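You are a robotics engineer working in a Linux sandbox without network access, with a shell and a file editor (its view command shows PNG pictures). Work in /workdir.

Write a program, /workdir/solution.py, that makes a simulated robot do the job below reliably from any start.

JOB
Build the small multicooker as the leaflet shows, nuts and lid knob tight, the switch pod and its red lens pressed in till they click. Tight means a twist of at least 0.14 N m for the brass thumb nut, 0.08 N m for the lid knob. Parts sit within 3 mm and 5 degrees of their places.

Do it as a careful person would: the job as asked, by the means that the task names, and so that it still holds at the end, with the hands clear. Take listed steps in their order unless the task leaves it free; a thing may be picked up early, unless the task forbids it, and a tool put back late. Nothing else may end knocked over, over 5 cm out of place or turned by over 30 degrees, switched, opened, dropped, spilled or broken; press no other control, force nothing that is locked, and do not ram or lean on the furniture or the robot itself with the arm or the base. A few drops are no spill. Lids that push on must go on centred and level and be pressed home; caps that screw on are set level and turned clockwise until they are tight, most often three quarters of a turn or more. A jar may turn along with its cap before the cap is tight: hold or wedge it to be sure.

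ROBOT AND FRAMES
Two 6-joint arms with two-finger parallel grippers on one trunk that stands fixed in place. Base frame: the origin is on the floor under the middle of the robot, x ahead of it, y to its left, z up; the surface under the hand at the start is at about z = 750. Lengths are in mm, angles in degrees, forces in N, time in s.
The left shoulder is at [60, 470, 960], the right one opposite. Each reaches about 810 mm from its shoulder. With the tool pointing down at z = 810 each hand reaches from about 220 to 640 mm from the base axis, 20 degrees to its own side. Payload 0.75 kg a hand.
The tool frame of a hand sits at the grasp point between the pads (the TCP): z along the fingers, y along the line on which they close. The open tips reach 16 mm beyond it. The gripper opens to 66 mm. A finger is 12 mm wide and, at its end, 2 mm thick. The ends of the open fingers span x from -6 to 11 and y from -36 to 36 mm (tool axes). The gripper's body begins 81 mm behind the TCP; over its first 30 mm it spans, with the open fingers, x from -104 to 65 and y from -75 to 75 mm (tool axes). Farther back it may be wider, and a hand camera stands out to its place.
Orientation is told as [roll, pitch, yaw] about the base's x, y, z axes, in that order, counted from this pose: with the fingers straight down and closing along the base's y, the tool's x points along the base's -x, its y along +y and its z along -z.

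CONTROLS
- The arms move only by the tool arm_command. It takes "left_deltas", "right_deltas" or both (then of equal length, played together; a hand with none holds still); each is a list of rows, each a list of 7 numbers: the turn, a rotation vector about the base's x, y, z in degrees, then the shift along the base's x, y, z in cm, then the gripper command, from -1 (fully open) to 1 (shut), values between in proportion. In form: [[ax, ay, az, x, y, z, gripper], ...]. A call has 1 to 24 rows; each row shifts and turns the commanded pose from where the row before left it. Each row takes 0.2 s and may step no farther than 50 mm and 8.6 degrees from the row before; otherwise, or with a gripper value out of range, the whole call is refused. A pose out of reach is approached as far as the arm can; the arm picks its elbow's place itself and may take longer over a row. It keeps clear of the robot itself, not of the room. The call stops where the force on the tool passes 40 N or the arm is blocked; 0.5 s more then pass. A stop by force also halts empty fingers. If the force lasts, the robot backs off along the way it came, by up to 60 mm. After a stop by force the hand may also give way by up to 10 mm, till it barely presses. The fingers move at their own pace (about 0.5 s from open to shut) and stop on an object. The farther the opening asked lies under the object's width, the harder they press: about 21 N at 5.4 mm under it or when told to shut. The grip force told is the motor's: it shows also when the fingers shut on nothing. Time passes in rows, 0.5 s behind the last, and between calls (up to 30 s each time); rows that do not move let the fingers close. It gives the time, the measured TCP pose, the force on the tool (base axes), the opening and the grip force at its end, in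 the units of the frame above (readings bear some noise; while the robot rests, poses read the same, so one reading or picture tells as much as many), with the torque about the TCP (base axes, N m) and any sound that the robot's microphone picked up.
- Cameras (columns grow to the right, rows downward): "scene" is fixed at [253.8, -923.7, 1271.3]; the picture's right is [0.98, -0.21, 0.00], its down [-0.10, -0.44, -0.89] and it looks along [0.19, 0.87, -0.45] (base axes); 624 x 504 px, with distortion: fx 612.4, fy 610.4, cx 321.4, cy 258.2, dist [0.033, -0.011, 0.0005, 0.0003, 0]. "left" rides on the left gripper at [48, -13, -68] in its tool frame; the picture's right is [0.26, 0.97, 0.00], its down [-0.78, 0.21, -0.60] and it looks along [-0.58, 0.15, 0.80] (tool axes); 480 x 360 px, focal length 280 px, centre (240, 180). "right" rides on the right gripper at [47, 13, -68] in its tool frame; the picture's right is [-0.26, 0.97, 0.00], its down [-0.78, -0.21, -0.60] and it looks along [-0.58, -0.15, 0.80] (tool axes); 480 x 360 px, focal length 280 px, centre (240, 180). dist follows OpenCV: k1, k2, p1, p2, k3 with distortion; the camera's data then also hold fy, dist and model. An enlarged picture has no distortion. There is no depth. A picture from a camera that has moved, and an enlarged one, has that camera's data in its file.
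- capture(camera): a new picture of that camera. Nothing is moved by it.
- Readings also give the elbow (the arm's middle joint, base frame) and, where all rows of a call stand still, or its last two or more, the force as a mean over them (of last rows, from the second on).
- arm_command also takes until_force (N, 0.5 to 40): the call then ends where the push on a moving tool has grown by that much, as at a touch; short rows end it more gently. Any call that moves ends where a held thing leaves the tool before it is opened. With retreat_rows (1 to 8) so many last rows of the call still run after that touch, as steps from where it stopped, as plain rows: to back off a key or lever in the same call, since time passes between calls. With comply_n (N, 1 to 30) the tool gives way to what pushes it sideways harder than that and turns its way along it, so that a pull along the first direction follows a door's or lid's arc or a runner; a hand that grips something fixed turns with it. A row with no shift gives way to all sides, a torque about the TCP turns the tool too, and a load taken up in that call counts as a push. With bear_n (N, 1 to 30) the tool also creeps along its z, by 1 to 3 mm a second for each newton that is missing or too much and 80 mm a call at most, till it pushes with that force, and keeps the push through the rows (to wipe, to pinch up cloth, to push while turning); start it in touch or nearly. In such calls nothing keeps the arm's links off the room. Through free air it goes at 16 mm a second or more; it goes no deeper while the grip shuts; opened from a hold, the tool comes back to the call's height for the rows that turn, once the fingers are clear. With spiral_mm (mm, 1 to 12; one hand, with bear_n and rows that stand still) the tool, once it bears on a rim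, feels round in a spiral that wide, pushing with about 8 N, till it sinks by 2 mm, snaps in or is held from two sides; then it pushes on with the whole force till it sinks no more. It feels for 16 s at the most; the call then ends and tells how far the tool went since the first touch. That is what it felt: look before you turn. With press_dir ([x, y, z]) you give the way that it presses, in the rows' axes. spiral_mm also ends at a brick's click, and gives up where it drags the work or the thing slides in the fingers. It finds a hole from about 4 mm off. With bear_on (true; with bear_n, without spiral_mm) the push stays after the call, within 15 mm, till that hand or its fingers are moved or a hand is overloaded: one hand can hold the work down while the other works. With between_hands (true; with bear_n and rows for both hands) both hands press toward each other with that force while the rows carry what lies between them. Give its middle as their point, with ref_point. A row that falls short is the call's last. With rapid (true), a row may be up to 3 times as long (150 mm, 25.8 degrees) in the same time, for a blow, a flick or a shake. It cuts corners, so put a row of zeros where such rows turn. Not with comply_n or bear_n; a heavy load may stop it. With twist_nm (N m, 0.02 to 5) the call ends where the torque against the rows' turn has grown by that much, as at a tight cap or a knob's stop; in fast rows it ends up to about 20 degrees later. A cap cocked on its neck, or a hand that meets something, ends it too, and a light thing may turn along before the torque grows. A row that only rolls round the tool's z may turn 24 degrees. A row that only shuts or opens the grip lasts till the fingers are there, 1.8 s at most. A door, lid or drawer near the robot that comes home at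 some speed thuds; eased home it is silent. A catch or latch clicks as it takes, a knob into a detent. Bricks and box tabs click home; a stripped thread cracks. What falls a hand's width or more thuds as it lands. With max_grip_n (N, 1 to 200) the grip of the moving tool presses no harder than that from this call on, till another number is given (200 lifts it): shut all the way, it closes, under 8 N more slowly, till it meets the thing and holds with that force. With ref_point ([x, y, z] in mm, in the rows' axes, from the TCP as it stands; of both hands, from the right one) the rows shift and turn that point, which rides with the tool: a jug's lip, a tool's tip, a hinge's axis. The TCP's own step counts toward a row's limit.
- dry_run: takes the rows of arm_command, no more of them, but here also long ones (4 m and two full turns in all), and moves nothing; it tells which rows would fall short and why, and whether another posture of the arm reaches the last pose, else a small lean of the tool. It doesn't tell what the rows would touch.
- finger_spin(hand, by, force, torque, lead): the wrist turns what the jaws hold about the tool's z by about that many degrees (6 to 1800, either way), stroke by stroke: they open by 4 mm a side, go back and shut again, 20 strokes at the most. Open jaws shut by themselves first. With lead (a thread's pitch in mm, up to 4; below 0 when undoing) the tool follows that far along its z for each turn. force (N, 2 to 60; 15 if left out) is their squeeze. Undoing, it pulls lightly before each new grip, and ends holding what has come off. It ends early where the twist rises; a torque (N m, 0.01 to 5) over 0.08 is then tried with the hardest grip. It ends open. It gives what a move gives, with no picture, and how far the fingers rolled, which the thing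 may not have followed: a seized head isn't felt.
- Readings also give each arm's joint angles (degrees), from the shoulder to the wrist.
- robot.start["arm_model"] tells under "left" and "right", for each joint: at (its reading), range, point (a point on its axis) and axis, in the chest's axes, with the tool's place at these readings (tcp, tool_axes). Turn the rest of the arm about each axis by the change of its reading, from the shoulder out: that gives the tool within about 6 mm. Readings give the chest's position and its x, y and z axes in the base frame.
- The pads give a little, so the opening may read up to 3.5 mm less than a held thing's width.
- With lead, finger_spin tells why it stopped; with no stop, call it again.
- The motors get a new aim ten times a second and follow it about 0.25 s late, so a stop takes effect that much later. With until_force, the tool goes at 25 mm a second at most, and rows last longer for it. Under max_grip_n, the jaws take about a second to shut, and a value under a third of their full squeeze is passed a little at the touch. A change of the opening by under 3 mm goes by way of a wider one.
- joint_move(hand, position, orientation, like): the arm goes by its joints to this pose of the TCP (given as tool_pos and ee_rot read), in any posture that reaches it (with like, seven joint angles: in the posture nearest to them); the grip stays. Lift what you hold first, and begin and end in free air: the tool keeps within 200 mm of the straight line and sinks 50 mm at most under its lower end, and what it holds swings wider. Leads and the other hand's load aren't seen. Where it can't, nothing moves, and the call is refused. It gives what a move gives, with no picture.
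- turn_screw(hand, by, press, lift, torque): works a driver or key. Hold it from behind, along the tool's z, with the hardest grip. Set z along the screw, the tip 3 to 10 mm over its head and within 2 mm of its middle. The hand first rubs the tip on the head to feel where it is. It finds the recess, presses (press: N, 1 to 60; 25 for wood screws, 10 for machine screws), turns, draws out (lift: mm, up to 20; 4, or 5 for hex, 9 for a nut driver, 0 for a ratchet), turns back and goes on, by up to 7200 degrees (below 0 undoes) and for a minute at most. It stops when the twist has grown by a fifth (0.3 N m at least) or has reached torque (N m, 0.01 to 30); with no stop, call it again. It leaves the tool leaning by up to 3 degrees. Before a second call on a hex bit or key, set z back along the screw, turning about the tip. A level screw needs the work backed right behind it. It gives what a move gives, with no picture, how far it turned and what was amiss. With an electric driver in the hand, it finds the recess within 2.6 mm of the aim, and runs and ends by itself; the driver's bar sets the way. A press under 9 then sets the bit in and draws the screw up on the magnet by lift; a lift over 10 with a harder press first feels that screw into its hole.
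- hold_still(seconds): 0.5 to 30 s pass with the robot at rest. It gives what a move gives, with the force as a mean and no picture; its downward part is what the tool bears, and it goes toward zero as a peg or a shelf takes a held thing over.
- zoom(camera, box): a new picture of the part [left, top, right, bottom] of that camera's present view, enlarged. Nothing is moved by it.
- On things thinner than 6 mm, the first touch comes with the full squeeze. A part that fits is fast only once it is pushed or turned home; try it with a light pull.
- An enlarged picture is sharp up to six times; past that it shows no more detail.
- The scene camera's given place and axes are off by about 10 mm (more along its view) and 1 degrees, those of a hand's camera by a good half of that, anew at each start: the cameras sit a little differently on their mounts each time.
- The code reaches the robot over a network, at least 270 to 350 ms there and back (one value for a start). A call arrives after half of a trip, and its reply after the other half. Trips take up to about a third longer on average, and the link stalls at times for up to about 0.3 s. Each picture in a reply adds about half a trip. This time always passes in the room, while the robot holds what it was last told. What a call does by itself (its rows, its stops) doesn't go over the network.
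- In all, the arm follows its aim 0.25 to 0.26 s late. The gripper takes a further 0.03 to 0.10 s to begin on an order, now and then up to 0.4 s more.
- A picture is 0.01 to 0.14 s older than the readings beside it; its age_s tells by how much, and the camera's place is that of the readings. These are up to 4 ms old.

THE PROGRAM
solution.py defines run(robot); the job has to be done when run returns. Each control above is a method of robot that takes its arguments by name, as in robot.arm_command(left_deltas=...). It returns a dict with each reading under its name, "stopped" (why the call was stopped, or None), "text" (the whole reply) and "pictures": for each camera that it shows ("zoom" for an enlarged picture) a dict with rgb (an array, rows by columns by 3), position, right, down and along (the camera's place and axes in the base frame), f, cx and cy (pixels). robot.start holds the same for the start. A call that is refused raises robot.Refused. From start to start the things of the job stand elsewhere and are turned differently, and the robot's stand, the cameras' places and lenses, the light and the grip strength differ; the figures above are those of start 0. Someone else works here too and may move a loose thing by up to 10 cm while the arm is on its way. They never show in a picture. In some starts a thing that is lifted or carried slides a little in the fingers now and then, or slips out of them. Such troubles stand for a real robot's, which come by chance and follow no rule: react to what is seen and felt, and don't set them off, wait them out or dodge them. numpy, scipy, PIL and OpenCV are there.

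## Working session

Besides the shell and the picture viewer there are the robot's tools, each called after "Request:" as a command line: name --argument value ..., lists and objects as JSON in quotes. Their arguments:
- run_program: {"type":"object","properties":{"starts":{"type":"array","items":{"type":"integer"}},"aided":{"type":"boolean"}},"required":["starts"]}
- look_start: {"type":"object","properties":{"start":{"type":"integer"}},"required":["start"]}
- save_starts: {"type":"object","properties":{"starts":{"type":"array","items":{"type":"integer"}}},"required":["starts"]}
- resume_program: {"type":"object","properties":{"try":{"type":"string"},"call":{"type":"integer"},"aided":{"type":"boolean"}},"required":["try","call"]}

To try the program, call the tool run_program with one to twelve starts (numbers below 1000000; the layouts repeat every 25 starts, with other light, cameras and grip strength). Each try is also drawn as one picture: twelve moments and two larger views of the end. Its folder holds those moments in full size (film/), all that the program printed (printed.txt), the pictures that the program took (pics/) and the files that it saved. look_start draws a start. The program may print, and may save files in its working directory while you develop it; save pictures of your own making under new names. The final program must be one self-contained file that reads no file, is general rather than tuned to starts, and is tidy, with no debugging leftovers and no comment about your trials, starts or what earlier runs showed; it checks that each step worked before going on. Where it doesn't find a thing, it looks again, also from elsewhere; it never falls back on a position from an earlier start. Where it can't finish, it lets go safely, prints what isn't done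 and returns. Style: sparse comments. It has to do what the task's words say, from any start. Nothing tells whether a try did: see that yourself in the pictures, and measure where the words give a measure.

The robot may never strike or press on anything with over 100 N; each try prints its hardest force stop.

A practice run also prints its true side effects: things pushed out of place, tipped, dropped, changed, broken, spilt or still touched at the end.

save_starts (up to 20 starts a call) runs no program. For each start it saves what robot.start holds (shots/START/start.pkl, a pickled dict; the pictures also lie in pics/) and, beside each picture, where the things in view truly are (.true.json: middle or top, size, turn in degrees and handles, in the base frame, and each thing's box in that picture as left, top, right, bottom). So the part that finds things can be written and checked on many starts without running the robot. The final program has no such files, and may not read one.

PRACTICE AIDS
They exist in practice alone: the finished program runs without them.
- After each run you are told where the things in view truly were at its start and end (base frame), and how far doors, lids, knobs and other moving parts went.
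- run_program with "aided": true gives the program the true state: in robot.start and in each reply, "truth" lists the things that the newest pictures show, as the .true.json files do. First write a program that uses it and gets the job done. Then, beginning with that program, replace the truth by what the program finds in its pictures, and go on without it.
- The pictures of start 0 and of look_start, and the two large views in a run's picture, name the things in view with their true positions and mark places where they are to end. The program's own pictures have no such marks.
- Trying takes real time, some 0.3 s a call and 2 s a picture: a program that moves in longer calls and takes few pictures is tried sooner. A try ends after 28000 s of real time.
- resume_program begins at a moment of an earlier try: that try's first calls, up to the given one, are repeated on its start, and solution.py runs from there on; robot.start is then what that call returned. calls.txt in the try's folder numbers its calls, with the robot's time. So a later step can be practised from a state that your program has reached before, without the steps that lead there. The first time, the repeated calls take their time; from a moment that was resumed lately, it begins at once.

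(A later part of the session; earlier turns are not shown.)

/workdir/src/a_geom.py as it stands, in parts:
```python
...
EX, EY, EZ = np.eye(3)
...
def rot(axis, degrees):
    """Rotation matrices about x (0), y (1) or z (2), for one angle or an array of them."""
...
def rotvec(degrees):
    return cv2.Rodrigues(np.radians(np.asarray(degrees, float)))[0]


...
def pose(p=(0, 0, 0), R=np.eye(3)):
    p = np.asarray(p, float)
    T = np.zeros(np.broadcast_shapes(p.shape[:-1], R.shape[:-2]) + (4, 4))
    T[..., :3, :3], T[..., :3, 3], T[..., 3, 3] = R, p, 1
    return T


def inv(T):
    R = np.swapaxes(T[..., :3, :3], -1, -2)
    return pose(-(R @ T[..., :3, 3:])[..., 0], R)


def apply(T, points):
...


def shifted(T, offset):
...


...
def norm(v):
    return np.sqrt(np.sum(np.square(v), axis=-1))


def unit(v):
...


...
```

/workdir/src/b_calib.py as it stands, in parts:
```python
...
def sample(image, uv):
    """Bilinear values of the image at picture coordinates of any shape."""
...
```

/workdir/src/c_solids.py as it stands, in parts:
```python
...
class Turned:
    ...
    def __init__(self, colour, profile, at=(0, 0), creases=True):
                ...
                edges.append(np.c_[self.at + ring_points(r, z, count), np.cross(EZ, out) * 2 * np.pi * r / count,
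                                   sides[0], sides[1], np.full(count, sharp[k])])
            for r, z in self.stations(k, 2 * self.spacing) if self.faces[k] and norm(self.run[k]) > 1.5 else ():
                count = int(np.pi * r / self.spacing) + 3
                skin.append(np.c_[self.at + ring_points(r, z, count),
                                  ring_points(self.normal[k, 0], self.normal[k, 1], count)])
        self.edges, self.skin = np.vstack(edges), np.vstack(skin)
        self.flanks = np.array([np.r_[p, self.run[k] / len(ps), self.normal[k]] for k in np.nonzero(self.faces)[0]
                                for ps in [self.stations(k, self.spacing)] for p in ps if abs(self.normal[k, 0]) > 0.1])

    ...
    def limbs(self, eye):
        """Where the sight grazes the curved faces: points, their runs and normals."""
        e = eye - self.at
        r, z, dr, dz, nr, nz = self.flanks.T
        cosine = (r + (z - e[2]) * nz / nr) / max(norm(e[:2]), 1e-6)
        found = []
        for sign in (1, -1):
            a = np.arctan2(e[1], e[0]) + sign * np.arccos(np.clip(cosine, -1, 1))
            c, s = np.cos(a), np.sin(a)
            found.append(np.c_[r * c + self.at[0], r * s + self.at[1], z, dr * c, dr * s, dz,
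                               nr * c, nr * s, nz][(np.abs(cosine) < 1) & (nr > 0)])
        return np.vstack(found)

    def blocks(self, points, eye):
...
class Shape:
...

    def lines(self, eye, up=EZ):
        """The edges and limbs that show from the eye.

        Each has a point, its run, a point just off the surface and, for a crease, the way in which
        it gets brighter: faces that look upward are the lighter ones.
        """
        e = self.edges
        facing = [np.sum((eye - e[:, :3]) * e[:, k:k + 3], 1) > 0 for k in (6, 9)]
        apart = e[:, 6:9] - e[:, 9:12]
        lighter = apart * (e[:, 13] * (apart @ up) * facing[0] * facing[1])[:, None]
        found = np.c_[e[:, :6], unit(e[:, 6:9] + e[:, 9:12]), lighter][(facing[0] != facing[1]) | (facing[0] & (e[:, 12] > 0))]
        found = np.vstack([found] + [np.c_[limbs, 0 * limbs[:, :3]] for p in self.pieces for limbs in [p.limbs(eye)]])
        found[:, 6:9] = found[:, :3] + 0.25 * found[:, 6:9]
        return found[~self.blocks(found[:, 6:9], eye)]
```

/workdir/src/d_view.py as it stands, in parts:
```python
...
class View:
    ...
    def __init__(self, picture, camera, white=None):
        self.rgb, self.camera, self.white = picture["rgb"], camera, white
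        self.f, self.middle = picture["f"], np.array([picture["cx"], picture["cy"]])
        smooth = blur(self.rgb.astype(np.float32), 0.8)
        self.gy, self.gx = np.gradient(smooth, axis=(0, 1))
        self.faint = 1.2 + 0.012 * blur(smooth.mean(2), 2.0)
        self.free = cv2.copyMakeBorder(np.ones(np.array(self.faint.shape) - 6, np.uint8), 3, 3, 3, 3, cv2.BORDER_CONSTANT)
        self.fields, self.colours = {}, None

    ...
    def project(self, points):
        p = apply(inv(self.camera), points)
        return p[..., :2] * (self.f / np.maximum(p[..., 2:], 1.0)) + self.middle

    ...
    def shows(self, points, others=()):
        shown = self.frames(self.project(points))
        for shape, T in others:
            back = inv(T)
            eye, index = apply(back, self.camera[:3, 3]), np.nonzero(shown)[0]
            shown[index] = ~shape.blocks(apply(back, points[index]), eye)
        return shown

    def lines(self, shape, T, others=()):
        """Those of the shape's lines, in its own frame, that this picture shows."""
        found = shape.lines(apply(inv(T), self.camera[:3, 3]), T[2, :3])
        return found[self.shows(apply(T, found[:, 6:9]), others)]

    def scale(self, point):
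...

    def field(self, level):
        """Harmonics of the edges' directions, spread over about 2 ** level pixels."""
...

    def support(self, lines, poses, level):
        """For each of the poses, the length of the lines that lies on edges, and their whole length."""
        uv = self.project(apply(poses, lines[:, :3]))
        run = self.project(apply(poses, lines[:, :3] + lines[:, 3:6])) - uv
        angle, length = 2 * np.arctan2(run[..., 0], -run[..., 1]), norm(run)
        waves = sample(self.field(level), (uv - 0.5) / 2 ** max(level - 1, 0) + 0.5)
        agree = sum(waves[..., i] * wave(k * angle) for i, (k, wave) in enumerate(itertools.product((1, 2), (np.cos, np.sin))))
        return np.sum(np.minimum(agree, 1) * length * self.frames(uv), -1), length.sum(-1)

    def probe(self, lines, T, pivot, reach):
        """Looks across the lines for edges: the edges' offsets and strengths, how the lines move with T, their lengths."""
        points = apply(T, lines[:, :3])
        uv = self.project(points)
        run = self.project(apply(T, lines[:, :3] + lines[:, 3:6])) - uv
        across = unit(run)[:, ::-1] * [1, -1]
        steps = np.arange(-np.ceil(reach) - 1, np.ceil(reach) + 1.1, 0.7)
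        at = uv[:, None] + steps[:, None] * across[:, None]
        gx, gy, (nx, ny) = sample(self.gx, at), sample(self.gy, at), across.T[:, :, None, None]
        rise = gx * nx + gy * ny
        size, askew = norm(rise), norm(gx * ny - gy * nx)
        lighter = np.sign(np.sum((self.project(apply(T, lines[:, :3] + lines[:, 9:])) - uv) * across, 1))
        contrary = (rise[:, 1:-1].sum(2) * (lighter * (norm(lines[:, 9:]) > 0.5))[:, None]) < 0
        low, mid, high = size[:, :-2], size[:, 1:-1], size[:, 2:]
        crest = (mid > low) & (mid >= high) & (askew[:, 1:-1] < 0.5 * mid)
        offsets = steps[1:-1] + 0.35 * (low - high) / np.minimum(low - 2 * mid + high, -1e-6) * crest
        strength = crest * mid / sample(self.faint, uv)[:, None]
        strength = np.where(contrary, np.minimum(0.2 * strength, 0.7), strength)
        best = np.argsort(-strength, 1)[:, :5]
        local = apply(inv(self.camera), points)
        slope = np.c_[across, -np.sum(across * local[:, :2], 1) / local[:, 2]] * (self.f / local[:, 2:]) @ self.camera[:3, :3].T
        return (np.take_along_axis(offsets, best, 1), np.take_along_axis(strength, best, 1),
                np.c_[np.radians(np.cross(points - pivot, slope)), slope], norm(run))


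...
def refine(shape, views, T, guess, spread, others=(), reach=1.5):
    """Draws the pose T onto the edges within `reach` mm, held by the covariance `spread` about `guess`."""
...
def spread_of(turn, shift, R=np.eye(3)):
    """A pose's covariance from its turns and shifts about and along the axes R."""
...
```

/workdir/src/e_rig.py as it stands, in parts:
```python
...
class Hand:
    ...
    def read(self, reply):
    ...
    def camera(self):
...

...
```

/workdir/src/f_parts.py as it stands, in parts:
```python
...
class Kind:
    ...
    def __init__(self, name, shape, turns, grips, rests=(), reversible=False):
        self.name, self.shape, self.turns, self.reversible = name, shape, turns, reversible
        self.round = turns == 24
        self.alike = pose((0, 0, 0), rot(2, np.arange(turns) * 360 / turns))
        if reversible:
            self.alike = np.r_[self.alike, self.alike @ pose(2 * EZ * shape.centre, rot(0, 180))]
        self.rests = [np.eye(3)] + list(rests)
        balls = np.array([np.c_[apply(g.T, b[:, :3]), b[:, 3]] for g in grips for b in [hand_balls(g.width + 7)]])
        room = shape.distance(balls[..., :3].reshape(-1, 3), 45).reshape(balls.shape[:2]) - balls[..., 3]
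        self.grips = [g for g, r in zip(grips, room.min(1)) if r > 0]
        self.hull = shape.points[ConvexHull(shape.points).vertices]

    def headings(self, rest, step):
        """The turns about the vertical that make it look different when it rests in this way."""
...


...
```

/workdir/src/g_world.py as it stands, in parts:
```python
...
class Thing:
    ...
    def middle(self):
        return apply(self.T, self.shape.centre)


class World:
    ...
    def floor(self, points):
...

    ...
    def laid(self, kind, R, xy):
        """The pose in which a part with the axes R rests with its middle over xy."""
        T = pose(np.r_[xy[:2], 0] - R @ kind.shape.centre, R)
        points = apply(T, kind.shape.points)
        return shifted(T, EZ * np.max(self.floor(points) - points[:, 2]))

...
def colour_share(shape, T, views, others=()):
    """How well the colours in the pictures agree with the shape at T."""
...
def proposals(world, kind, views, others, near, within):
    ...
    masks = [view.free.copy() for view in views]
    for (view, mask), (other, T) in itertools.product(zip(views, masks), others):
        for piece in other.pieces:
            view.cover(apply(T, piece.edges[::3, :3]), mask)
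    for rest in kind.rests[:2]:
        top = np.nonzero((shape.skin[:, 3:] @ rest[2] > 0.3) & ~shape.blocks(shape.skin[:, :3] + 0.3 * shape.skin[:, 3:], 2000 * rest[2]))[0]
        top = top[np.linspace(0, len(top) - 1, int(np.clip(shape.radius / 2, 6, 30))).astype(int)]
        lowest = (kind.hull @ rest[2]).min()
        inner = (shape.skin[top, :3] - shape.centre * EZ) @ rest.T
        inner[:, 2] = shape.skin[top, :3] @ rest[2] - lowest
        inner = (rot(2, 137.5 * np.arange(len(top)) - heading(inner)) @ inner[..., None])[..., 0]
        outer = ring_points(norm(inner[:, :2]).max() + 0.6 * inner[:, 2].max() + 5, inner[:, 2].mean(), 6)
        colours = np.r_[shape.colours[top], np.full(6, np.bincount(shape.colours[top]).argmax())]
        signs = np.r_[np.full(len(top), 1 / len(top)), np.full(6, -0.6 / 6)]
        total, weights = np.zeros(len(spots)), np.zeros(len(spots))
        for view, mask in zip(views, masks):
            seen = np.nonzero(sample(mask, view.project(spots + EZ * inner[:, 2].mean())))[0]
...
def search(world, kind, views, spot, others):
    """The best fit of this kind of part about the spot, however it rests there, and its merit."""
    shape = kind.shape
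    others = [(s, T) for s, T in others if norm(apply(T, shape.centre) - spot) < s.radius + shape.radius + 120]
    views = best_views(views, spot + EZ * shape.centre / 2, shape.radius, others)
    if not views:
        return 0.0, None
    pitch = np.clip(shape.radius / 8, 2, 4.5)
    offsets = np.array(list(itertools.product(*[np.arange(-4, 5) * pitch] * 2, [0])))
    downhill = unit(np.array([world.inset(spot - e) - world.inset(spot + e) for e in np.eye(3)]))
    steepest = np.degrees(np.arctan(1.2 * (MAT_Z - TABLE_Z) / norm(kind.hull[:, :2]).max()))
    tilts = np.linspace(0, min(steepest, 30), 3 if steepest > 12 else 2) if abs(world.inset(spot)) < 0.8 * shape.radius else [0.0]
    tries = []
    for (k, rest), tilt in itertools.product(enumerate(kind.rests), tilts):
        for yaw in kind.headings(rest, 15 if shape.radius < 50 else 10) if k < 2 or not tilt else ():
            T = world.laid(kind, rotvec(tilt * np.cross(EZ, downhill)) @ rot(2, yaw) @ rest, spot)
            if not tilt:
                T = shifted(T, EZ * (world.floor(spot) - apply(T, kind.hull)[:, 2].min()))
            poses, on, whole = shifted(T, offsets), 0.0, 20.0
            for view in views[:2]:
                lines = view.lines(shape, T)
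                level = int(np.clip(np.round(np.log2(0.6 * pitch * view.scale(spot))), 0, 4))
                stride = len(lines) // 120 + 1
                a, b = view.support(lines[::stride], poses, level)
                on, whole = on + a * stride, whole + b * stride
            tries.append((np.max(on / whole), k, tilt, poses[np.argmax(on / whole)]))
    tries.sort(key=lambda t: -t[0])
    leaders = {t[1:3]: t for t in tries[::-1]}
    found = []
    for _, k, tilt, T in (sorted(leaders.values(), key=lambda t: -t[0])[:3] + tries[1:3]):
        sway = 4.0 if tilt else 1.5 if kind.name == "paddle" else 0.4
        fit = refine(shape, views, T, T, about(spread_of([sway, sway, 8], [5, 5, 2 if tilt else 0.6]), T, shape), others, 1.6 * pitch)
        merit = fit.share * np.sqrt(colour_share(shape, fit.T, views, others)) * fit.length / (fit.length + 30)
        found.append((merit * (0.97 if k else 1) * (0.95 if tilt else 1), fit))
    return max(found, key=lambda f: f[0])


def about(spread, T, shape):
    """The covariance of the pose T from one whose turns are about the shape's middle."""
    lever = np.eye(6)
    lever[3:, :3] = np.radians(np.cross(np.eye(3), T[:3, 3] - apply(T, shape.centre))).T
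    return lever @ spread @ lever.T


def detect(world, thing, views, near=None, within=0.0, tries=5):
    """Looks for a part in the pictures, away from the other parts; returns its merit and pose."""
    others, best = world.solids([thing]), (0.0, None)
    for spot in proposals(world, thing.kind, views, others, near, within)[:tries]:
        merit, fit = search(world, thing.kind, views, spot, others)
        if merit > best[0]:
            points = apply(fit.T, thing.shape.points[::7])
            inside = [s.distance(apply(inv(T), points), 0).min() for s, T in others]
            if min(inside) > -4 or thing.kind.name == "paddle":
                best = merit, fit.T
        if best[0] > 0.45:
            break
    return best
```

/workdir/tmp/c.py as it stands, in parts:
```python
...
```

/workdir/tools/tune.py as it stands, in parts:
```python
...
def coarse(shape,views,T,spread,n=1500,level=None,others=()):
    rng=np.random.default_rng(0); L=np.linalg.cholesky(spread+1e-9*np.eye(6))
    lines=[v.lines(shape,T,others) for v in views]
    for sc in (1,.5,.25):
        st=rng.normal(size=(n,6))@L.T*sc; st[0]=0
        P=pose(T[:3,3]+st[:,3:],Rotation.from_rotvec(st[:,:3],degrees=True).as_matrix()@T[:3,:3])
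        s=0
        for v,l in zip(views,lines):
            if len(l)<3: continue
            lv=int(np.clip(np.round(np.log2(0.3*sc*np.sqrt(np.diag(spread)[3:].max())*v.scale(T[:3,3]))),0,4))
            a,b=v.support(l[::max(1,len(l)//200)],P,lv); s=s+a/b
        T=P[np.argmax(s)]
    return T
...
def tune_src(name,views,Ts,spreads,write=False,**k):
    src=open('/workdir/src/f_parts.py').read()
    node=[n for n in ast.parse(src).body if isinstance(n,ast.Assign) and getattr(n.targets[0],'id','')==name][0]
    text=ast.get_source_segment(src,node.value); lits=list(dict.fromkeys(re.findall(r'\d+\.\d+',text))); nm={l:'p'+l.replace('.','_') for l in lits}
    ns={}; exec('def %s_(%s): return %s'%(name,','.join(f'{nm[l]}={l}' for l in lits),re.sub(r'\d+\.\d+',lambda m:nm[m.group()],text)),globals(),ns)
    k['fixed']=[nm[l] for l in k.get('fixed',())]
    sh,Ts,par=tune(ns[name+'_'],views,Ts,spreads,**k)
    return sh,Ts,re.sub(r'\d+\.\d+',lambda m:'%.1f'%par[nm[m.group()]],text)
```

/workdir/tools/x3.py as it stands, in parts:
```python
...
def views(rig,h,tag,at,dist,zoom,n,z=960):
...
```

View /workdir/tmp/m.png

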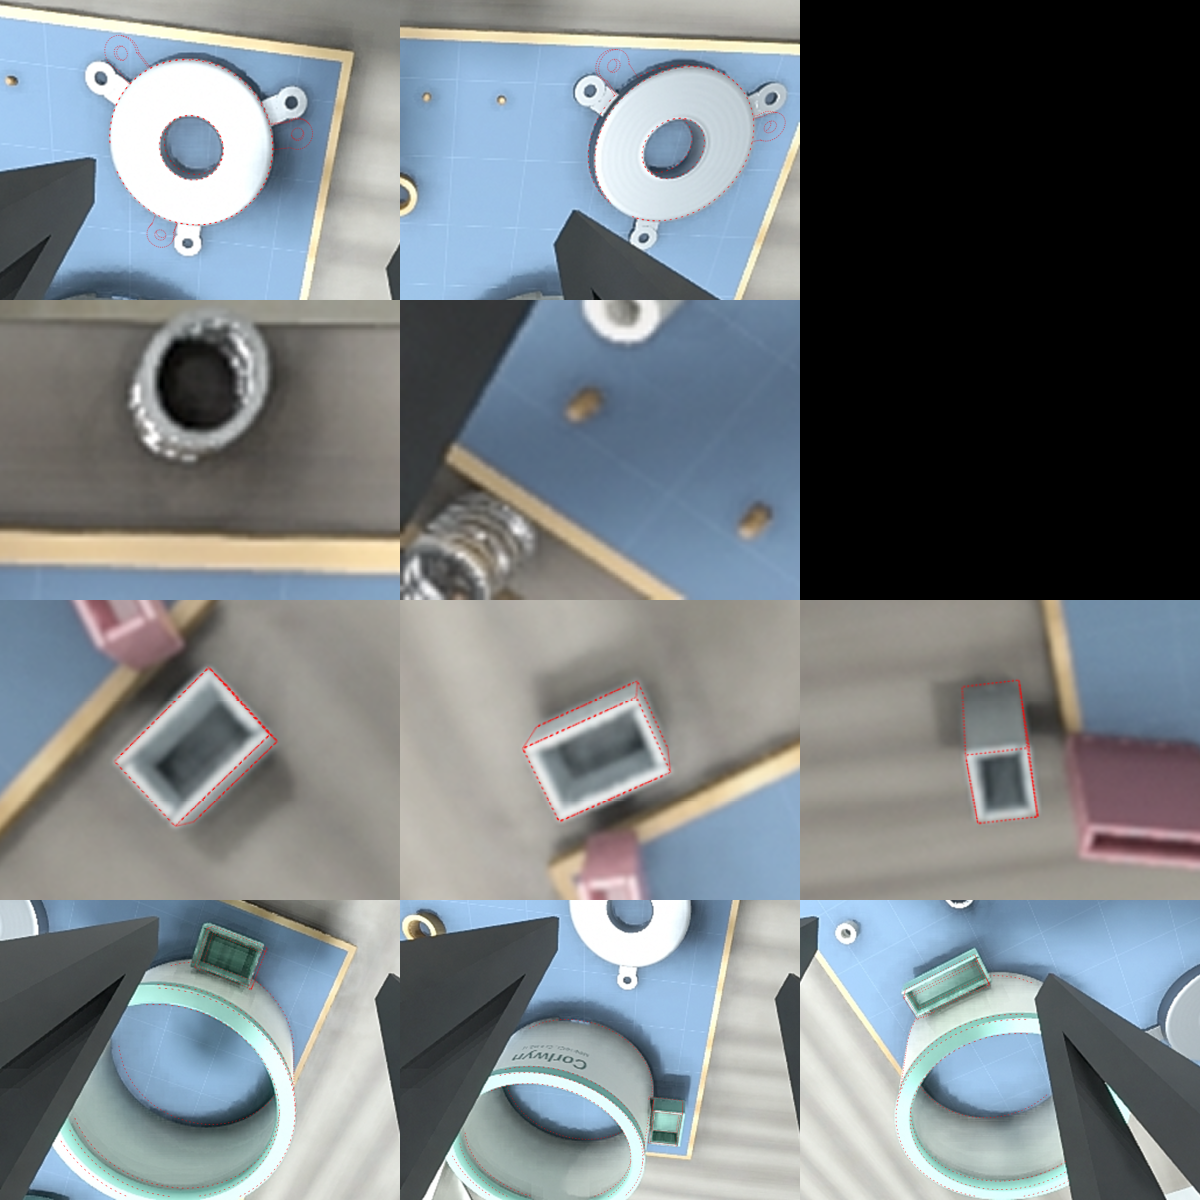

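```bash
cd /workdir && python - <<'E'
s=open('src/d_view.py').read()
a=s.index('    def support(self'); b=s.index('    def probe(self')
s=s[:a]+'''    def support(self, lines, T, offsets, level):
        """For T shifted by each offset, the length of the lines that lies on edges; and their whole length."""
        points = apply(T, lines[:, :3])
        run = self.project(points + lines[:, 3:6] @ T[:3, :3].T) - self.project(points)
        angle, length = 2 * np.arctan2(run[:, 0], -run[:, 1]), norm(run)
        p = np.float32(apply(self.back, points)) + np.float32(offsets @ self.camera[:3, :3])[:, None]
        uv = p[..., :2] * (np.float32(self.f) / np.maximum(p[..., 2:], 1)) + np.float32(self.middle)
        waves = sample(self.field(level), (uv - 0.5) / 2 ** max(level - 1, 0) + 0.5)
        agree = np.einsum("onk,kn->on", waves, np.float32([wave(k * angle) for k in (1, 2) for wave in (np.cos, np.sin)]))
        return np.minimum(agree, 1) @ length, length.sum()

'''+s[b:]
s=s.replace('self.rgb, self.camera, self.white = picture["rgb"], camera, white','self.rgb, self.camera, self.back, self.white = picture["rgb"], camera, inv(camera), white')
s=s.replace("p = apply(inv(self.camera), points)","p = apply(self.back, points)").replace("local = apply(inv(self.camera), points)","local = apply(self.back, points)")
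s=s.replace('''    def lines(self, shape, T, others=()):''','''    def lines(self, shape, T, others=(), most=500):''').replace("T[2, :3])\n","T[2, :3], most)\n")
s=s.replace('''        for shape, T in others:
            back = inv(T)
''','''        sight = points[shown] - self.camera[:3, 3]
        far, sight = norm(sight).max(initial=0), unit(sight)
        for shape, T in others:
            centre = apply(T, shape.centre) - self.camera[:3, 3]
            if centre @ centre - min((sight @ centre).max(initial=0), far) ** 2 > shape.radius ** 2 + max(norm(centre) - far, 0) * far * 2:
                continue
            back = inv(T)
''')
open('src/d_view.py','w').write(s)
s=open('src/c_solids.py').read()
s=s.replace("def lines(self, eye, up=EZ):","def lines(self, eye, up=EZ, most=500):").replace('''        found[:, 6:9] = found[:, :3] + 0.25''','''        stride = len(found) // most + 1
        found = found[::stride] * np.repeat([1, stride, 1, 1], 3)
        found[:, 6:9] = found[:, :3] + 0.25''')
s=s.replace('''        e = eye - self.at
        r, z, dr, dz, nr, nz = self.flanks.T
        cosine = (r + (z - e[2]) * nz / nr) / max(norm(e[:2]), 1e-6)
        found = []
        for sign in (1, -1):
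            a = np.arctan2(e[1], e[0]) + sign * np.arccos(np.clip(cosine, -1, 1))
            c, s = np.cos(a), np.sin(a)
            found.append(np.c_[r * c + self.at[0], r * s + self.at[1], z, dr * c, dr * s, dz,
                               nr * c, nr * s, nz][(np.abs(cosine) < 1) & (nr > 0)])
        return np.vstack(found)
''','''        e = eye - self.at
        r, z, dr, dz, nr, nz = np.tile(self.flanks.T, 2)
        cosine = (r + (z - e[2]) * nz / nr) / max(np.hypot(e[0], e[1]), 1e-6)
        a = np.arctan2(e[1], e[0]) + np.repeat([1, -1], len(self.flanks)) * np.arccos(np.clip(cosine, -1, 1))
        c, s = np.cos(a), np.sin(a)
        return np.array([r * c + self.at[0], r * s + self.at[1], z, dr * c, dr * s, dz, nr * c, nr * s, nz]).T[np.abs(cosine) < 1]
''').replace("if abs(self.normal[k, 0]) > 0.1])","if self.normal[k, 0] > 0.1])")
open('src/c_solids.py','w').write(s)
s=open('src/a_geom.py').read()
s=s.replace('return np.sqrt(np.sum(np.square(v), axis=-1))','return np.sqrt(np.einsum("...k,...k->...", v, v))')
open('src/a_geom.py','w').write(s)
s=open('src/f_parts.py').read()
s=s.replace("        self.round = turns == 24\n","        self.round, self.middle = turns == 24, EZ * shape.centre\n").replace("pose(2 * EZ * shape.centre, rot(0, 180))","pose(2 * self.middle, rot(0, 180))")
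open('src/f_parts.py','w').write(s)
s=open('src/g_world.py').read()
s=s.replace("return apply(self.T, self.shape.centre)","return apply(self.T, self.kind.middle)").replace("- R @ kind.shape.centre, R)","- R @ kind.middle, R)").replace("shape.centre * EZ) @ rest.T","kind.middle) @ rest.T").replace("spot + EZ * shape.centre / 2","spot + kind.middle / 2")
a=s.index("    tries = []\n"); b=s.index("def about(")
s=s[:a]+'''    tries = []
    for (k, rest), tilt in itertools.product(enumerate(kind.rests), tilts):
        for yaw in kind.headings(rest, 10 if shape.radius > 50 else 24 if kind.round else 15) if k < 2 or not tilt else ():
            R = rotvec(tilt * np.cross(EZ, downhill)) @ rot(2, yaw) @ rest
            T = world.laid(kind, R, spot) if tilt else pose(spot * [1, 1, 0] - R @ kind.middle, R)
            if not tilt:
                T[2, 3] += world.floor(spot) - apply(T, kind.hull)[:, 2].min()
            evidence = 0.0
            for view in views[:2]:
                level = int(np.clip(np.round(np.log2(0.6 * pitch * view.scale(spot))), 0, 4))
                on, whole = view.support(view.lines(shape, T, most=150), T, offsets, level)
                evidence = evidence + on - 0.25 * whole
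            tries.append((evidence.max(), k, tilt, shifted(T, offsets[evidence.argmax()])))
    tries.sort(key=lambda t: -t[0])
    leaders = {t[1:3]: t for t in tries[::-1]}
    found = []
    for rough, k, tilt, T in sorted(leaders.values(), key=lambda t: -t[0])[:3] + tries[1:2]:
        if not found or rough > 0.5 * tries[0][0]:
            sway = 4.0 if tilt else 1.5 if kind.name == "paddle" else 0.4
            spread = about(spread_of([sway, sway, 8], [5, 5, 2 if tilt else 0.6]), T, shape)
            fit = refine(shape, views, T, T, spread, others, 1.6 * pitch)
            found.append(((fit.share - 0.3) * fit.length * (0.9 if k else 1) * (0.9 if tilt else 1), fit))
    fit = max(found, key=lambda f: f[0])[1]
    least = 2.5 * shape.radius * views[0].scale(spot)
    return fit.share * np.sqrt(colour_share(shape, fit.T, views, others)) * fit.length / np.hypot(fit.length, least), fit


'''+s[b:]
s=s.replace("if best[0] > 0.45:","if best[0] > 0.4:")
open('src/g_world.py','w').write(s)
E
sed -i 's/a,b=v.support(l\[::max(1,len(l)\/\/200)\],P,lv); s=s+a\/b/a,b=v.support(l,T,st[:,3:],lv); s=s+a\/b/; s/T=P\[np.argmax(s)\]/T=shifted(T,st[np.argmax(s),3:])/' tools/tune.py
(python tmp/c.py 0 1 2 3 4 5 > tmp/o1.txt & python tmp/c.py 6 7 8 9 10 11 > tmp/o2.txt; wait); cat > tmp/chk.py <<'E'
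import re,sys
for l in open('/workdir/tmp/o1.txt').readlines()+open('/workdir/tmp/o2.txt').readlines():
    m=re.match(r'  (\w+) +([\d.]+) \[(.*?)\] tilt (\d+) ([\d.]+)s( \[(.*?)\] (\d+) (yaw (\S+))?)?',l)
    if m:
        bad=float(m[2])<.4 or int(m[4])>3
        if m[7]: bad|=max(abs(float(x)) for x in m[7].split())>6 or abs(int(m[8])-int(m[4]))>3 or bool(m[10] and abs(float(m[10]))>4 and m[1]!='paddle')
        if not bad: continue
    print(l,end='')
E
python tmp/chk.py
```

```text
load 5.842479944229126 {'base': 21, 'shell': 624, 'pot': 28, 'lid': 19, 'plate': 146, 'paddle': 100, 'holder': 75, 'pod': 100, 'cup': 100, 'knob': 48, 'thermostat': 73, 'nut': 51, 'lens': 73, 'spring': 51, 'spacer': 26}
start 0 origin [449.12  30.38 762.  ]
  shell      0.31 [541. 334. 806.] tilt 2 8.0s [6.2 1.5 0.2] 0 yaw -10
  cup        0.58 [ 598. -438.  769.] tilt 92 1.8s [4.  0.6 0.7] 0 yaw 20
time 33.66342568397522
start 1 origin [497.48 -20.53 762.  ]
  plate      0.65 [446. 403. 768.] tilt 0 0.9s [-10.8  18.   -0.9] 0 yaw 1
  cup        0.55 [ 721. -365.  768.] tilt 90 0.8s [ 1.9 -0.3  0.4] 0 yaw -87
  spring     0.23 [304. 162. 762.] tilt 90 1.6s [ 4.5 -0.3  1.1] 90 
time 23.266169548034668
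start 2 origin [391.21  79.81 762.  ]
  shell      0.39 [512. 447. 808.] tilt 1 5.0s [-4.6  0.8  2.2] 0 yaw -1
  plate      0.75 [302. 460. 768.] tilt 0 0.7s [ 3.7 21.  -1.1] 0 yaw -0
  holder     0.51 [ 603. -322.  780.] tilt 14 1.7s [-3.9  0.   0.7] 14 yaw -1
  cup        0.59 [ 615. -265.  769.] tilt 91 1.3s [-4.   0.1  1.4] 0 yaw 31
  thermostat 0.25 [483. 538. 766.] tilt 90 1.9s [275.8 287.6   4. ] 0 
  nut        0.23 [347. 521. 772.] tilt 90 1.5s [-22.2 619.3   1.1] 0 
  nut        0.21 [ 398. -372.  775.] tilt 99 1.7s [  28.8 -273.5    3.6] 0 
time 24.353586435317993
start 3 origin [447.48  29.74 762.  ]
  shell      0.35 [529. 322. 806.] tilt 1 4.9s [ 3.3  0.2 -0.4] 0 yaw 0
  pod        0.55 [ 612. -426.  781.] tilt 22 2.7s [ 1.7 -0.5  0. ] 22 yaw 0
  cup        0.59 [ 434. -180.  780.] tilt 90 1.5s [ 2.  -0.2  0.3] 0 yaw 77
  nut        0.53 [ 247. -167.  760.] tilt 90 0.8s [2.  0.3 0. ] 90 
time 23.998114347457886
start 4 origin [ 393.21 -172.21  762.  ]
  shell      0.37 [523. 161. 808.] tilt 1 5.2s [-3.6 -0.6  1.6] 0 yaw -0
  pod        0.41 [ 628. -547.  772.] tilt 1 1.3s [-3.6 -8.7 -0.9] 0 yaw -180
  cup        0.61 [ 611. -241.  769.] tilt 90 1.1s [-2.2 -1.9  0.7] 0 yaw 86
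  nut        0.25 [504. 265. 769.] tilt 53 1.8s [190.2 556.1  -1.8] 0 
  spacer     0.51 [ 575. -150.  769.] tilt 0 1.0s [ 229.7 -116.2    0.1] 0 
time 22.123720407485962
start 5 origin [493.53  77.78 762.  ]
  lid        0.59 [ 406. -375.  782.] tilt 10 0.5s [-1.7 -3.   1.3] 9 
  pod        0.29 [ 619. -418.  771.] tilt 0 5.8s [ 2.2 -8.4 -1.9] 0 yaw -180
  cup        0.53 [ 709. -346.  768.] tilt 90 1.2s [-1.9 -2.1  0.3] 0 yaw 88
time 25.62818956375122
load 5.712812185287476 {'base': 21, 'shell': 624, 'pot': 28, 'lid': 19, 'plate': 146, 'paddle': 100, 'holder': 75, 'pod': 100, 'cup': 100, 'knob': 48, 'thermostat': 73, 'nut': 51, 'lens': 73, 'spring': 51, 'spacer': 26}
start 6 origin [397.94 -70.55 762.  ]
  shell      0.38 [514. 201. 809.] tilt 1 8.6s [ 4.6 -0.1  2.5] 0 yaw 0
  lid        0.82 [ 315. -531.  779.] tilt 8 0.4s [ 2.8 -1.5 -0.7] 8 
  plate      0.67 [276. 314. 769.] tilt 0 1.0s [13.3 19.  -0.4] 0 yaw 0
  pod        0.47 [ 609. -311.  778.] tilt 14 3.2s [ 2.9  0.1 -1. ] 15 yaw 0
  nut        0.52 [ 492. -534.  759.] tilt 90 1.1s [ 2.6 -0.6 -0.6] 90 
  nut        0.15 [232. 260. 772.] tilt 90 2.4s [  9.9 573.8   0.8] 0 
  spacer     0.26 [562. 259. 770.] tilt 90 1.5s [109.8 193.3   1. ] 0 
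time 35.55653786659241
start 7 origin [442.23 -70.64 762.  ]
  shell      0.39 [583. 224. 808.] tilt 1 6.5s [-3.9 -2.   1.6] 0 yaw -0
  lid        0.82 [ 372. -524.  782.] tilt 10 0.6s [-3.2 -1.2  0.8] 9 
  plate      0.62 [371. 286. 768.] tilt 1 0.5s [ 0.7 21.1 -0.6] 0 yaw 0
  cup        0.75 [ 634. -534.  769.] tilt 90 2.1s [-3.2 -0.5  1.3] 0 yaw 66
  thermostat 0.15 [ 257. -347.  765.] tilt 92 2.5s [-130.3 -410.8   -8.5] 0 
  nut        0.52 [ 247. -245.  760.] tilt 90 0.6s [-2.6 -0.6 -0.2] 90 
  spring     0.31 [629. -57. 776.] tilt 120 1.3s [2.9 1.4 5.8] 0 
time 28.3820583820343
start 8 origin [ 503.15 -111.87  762.  ]
  shell      0.38 [629. 253. 808.] tilt 1 5.3s [8.2 7.3 1.9] 0 yaw 10
  pot        0.49 [ 652. -312.  800.] tilt 0 0.5s [ 7.7  8.  -0.1] 0 
  lid        0.75 [ 383. -509.  783.] tilt 0 0.4s [8.2 7.7 1. ] 0 
  plate      0.44 [393. 332. 769.] tilt 1 0.7s [31.9 11.8  0.5] 0 yaw -1
  paddle     0.18 [ 760. -270.  817.] tilt 7 5.9s [ 116.6 -149.4  -12.3] 1 yaw -12
  holder     0.60 [ 713. -471.  777.] tilt 90 1.1s [ 9.9  8.9 -1.5] 16 yaw -80
  pod        0.47 [ 733. -188.  772.] tilt 0 1.6s [ 8.6  8.2 -1.2] 0 yaw 1
  cup        0.55 [ 525. -541.  780.] tilt 0 1.7s [7.5 8.1 0.1] 0 yaw 0
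  thermostat 0.60 [553. 107. 773.] tilt 0 0.9s [ 7.9  8.1 -0.6] 0 
  nut        0.60 [349. -85. 771.] tilt 0 0.8s [7.8 8.1 0.1] 0 
  nut        0.53 [ 581. -442.  772.] tilt 0 0.8s [7.7 8.2 0.7] 0 
  nut        0.65 [ 463. -369.  771.] tilt 0 0.8s [ 8.1  8.3 -0.1] 0 
  spring     0.53 [661. -41. 770.] tilt 0 0.9s [ 7.8  8.3 -0.3] 0 
  spacer     0.60 [311.  47. 757.] tilt 0 0.9s [ 7.9  8.1 -0.3] 0 
  spacer     0.59 [ 315. -150.  758.] tilt 90 1.0s [8.3 8.1 0.7] 90 
  spacer     0.61 [315.  -2. 757.] tilt 0 0.9s [8.  8.1 0.3] 0 
time 27.389748573303223
start 9 origin [546.55  31.4  762.  ]
  shell      0.27 [699. 398. 806.] tilt 1 6.3s [-3.1  7.2  0.3] 0 yaw 3
  plate      0.64 [437. 456. 768.] tilt 0 0.7s [13.8 19.5 -1. ] 0 yaw 1
  paddle     0.21 [784. 149. 759.] tilt 82 4.4s [ 91.3 119.9 -70.5] 1 yaw -4
  holder     0.27 [ 704. -405.  772.] tilt 1 1.9s [  8.9   2.6 -12.6] 0 yaw -0
  pod        0.32 [ 615. -444.  772.] tilt 1 7.1s [ 7.7  4.1 -0.5] 0 yaw -180
  knob       0.71 [ 773. -314.  762.] tilt 180 0.8s
time 33.64204955101013
start 10 origin [497.55  78.48 762.  ]
  shell      0.34 [653. 392. 808.] tilt 1 5.8s [ 1.3 -0.1  1.9] 0 yaw 0
  plate      0.60 [482. 371. 768.] tilt 0 0.6s [ 21.8 -11.8  -1.2] 0 yaw -1
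  paddle     0.50 [763. 193. 817.] tilt 7 0.8s [120.1 114.  -12. ] 1 yaw -4
  pod        0.34 [ 540. -325.  784.] tilt 1 7.0s [ 2.1 -1.  -0.9] 0 yaw -1
  cup        0.36 [ 438. -123.  780.] tilt 90 5.0s [ 2.7 -1.5 -0.2] 0 yaw -10
  lens       0.38 [ 606. -369.  760.] tilt 0 1.2s
  spacer     0.55 [290. 307. 757.] tilt 0 0.8s [ 2.5 -2.   0.3] 180 
time 34.291534662246704
start 11 origin [ 392.53 -120.09  762.  ]
  shell      0.36 [515. 152. 807.] tilt 1 5.4s [-3.9  1.6  1.3] 0 yaw -1
  pot        0.35 [ 488. -324.  799.] tilt 0 0.7s [-2.1  0.5 -1.3] 0 
  plate      0.69 [275. 275. 767.] tilt 1 0.6s [-5.9 22.6 -1.8] 0 yaw 0
  cup        0.64 [ 472. -601.  762.] tilt 90 0.7s [-0.4  1.3 -0.4] 90 yaw -41
  knob       0.48 [514.  50. 778.] tilt 66 1.0s
  nut        0.14 [444. 326. 767.] tilt 67 1.6s [153.5 332.   -3.7] 0 
  lens       none []
  spring     0.10 [505. 240. 773.] tilt 90 1.2s [297.6 330.   15. ] 0 
  spacer     0.20 [549. 219. 770.] tilt 90 1.1s [313.3 262.    1.2] 0 
  spacer     0.23 [579.  63. 758.] tilt 90 1.1s [343.2 106.2 -11.2] 0 
time 22.36607837677002
```

```bash
cd /workdir && wc -l src/*.py tools/*.py && ls tmp | head -100
```

```text
  139 src/a_geom.py
  197 src/b_calib.py
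  189 src/c_solids.py
  167 src/d_view.py
  162 src/e_rig.py
  168 src/f_parts.py
  205 src/g_world.py
   42 tools/base0.py
    5 tools/build.py
   12 tools/dev.py
   11 tools/draw.py
   10 tools/kin.py
   17 tools/mont.py
   17 tools/plot.py
   10 tools/sv.py
    7 tools/tr.py
   55 tools/tune.py
   38 tools/x1.py
   35 tools/x2.py
   59 tools/x3.py
   25 tools/x4.py
   21 tools/x5.py
 1591 total
a.py
b.py
base.pkl
c.py
chk.py
col.pkl
d.py
e.py
f.py
fits.pkl
fr.py
fr2.py
fr3.py
g.py
l10.py
l6.pkl
l9.py
m.png
m1.png
m1.png.pkl
m2.png
m2.png.pkl
m3.png
matloc.py
mods.py
o1.txt
o2.txt
r.py
sv0.pkl
sv1.pkl
sv10.pkl
sv11.pkl
sv2.pkl
sv3.pkl
sv4.pkl
sv5.pkl
sv6.pkl
sv7.pkl
sv8.pkl
sv9.pkl
t.py
t2.py
w0.pkl
w1.pkl
w10.pkl
w11.pkl
w2.pkl
w3.pkl
w4.pkl
w5.pkl
w6.pkl
w7.pkl
w8.pkl
w9.pkl
x1all.py
```

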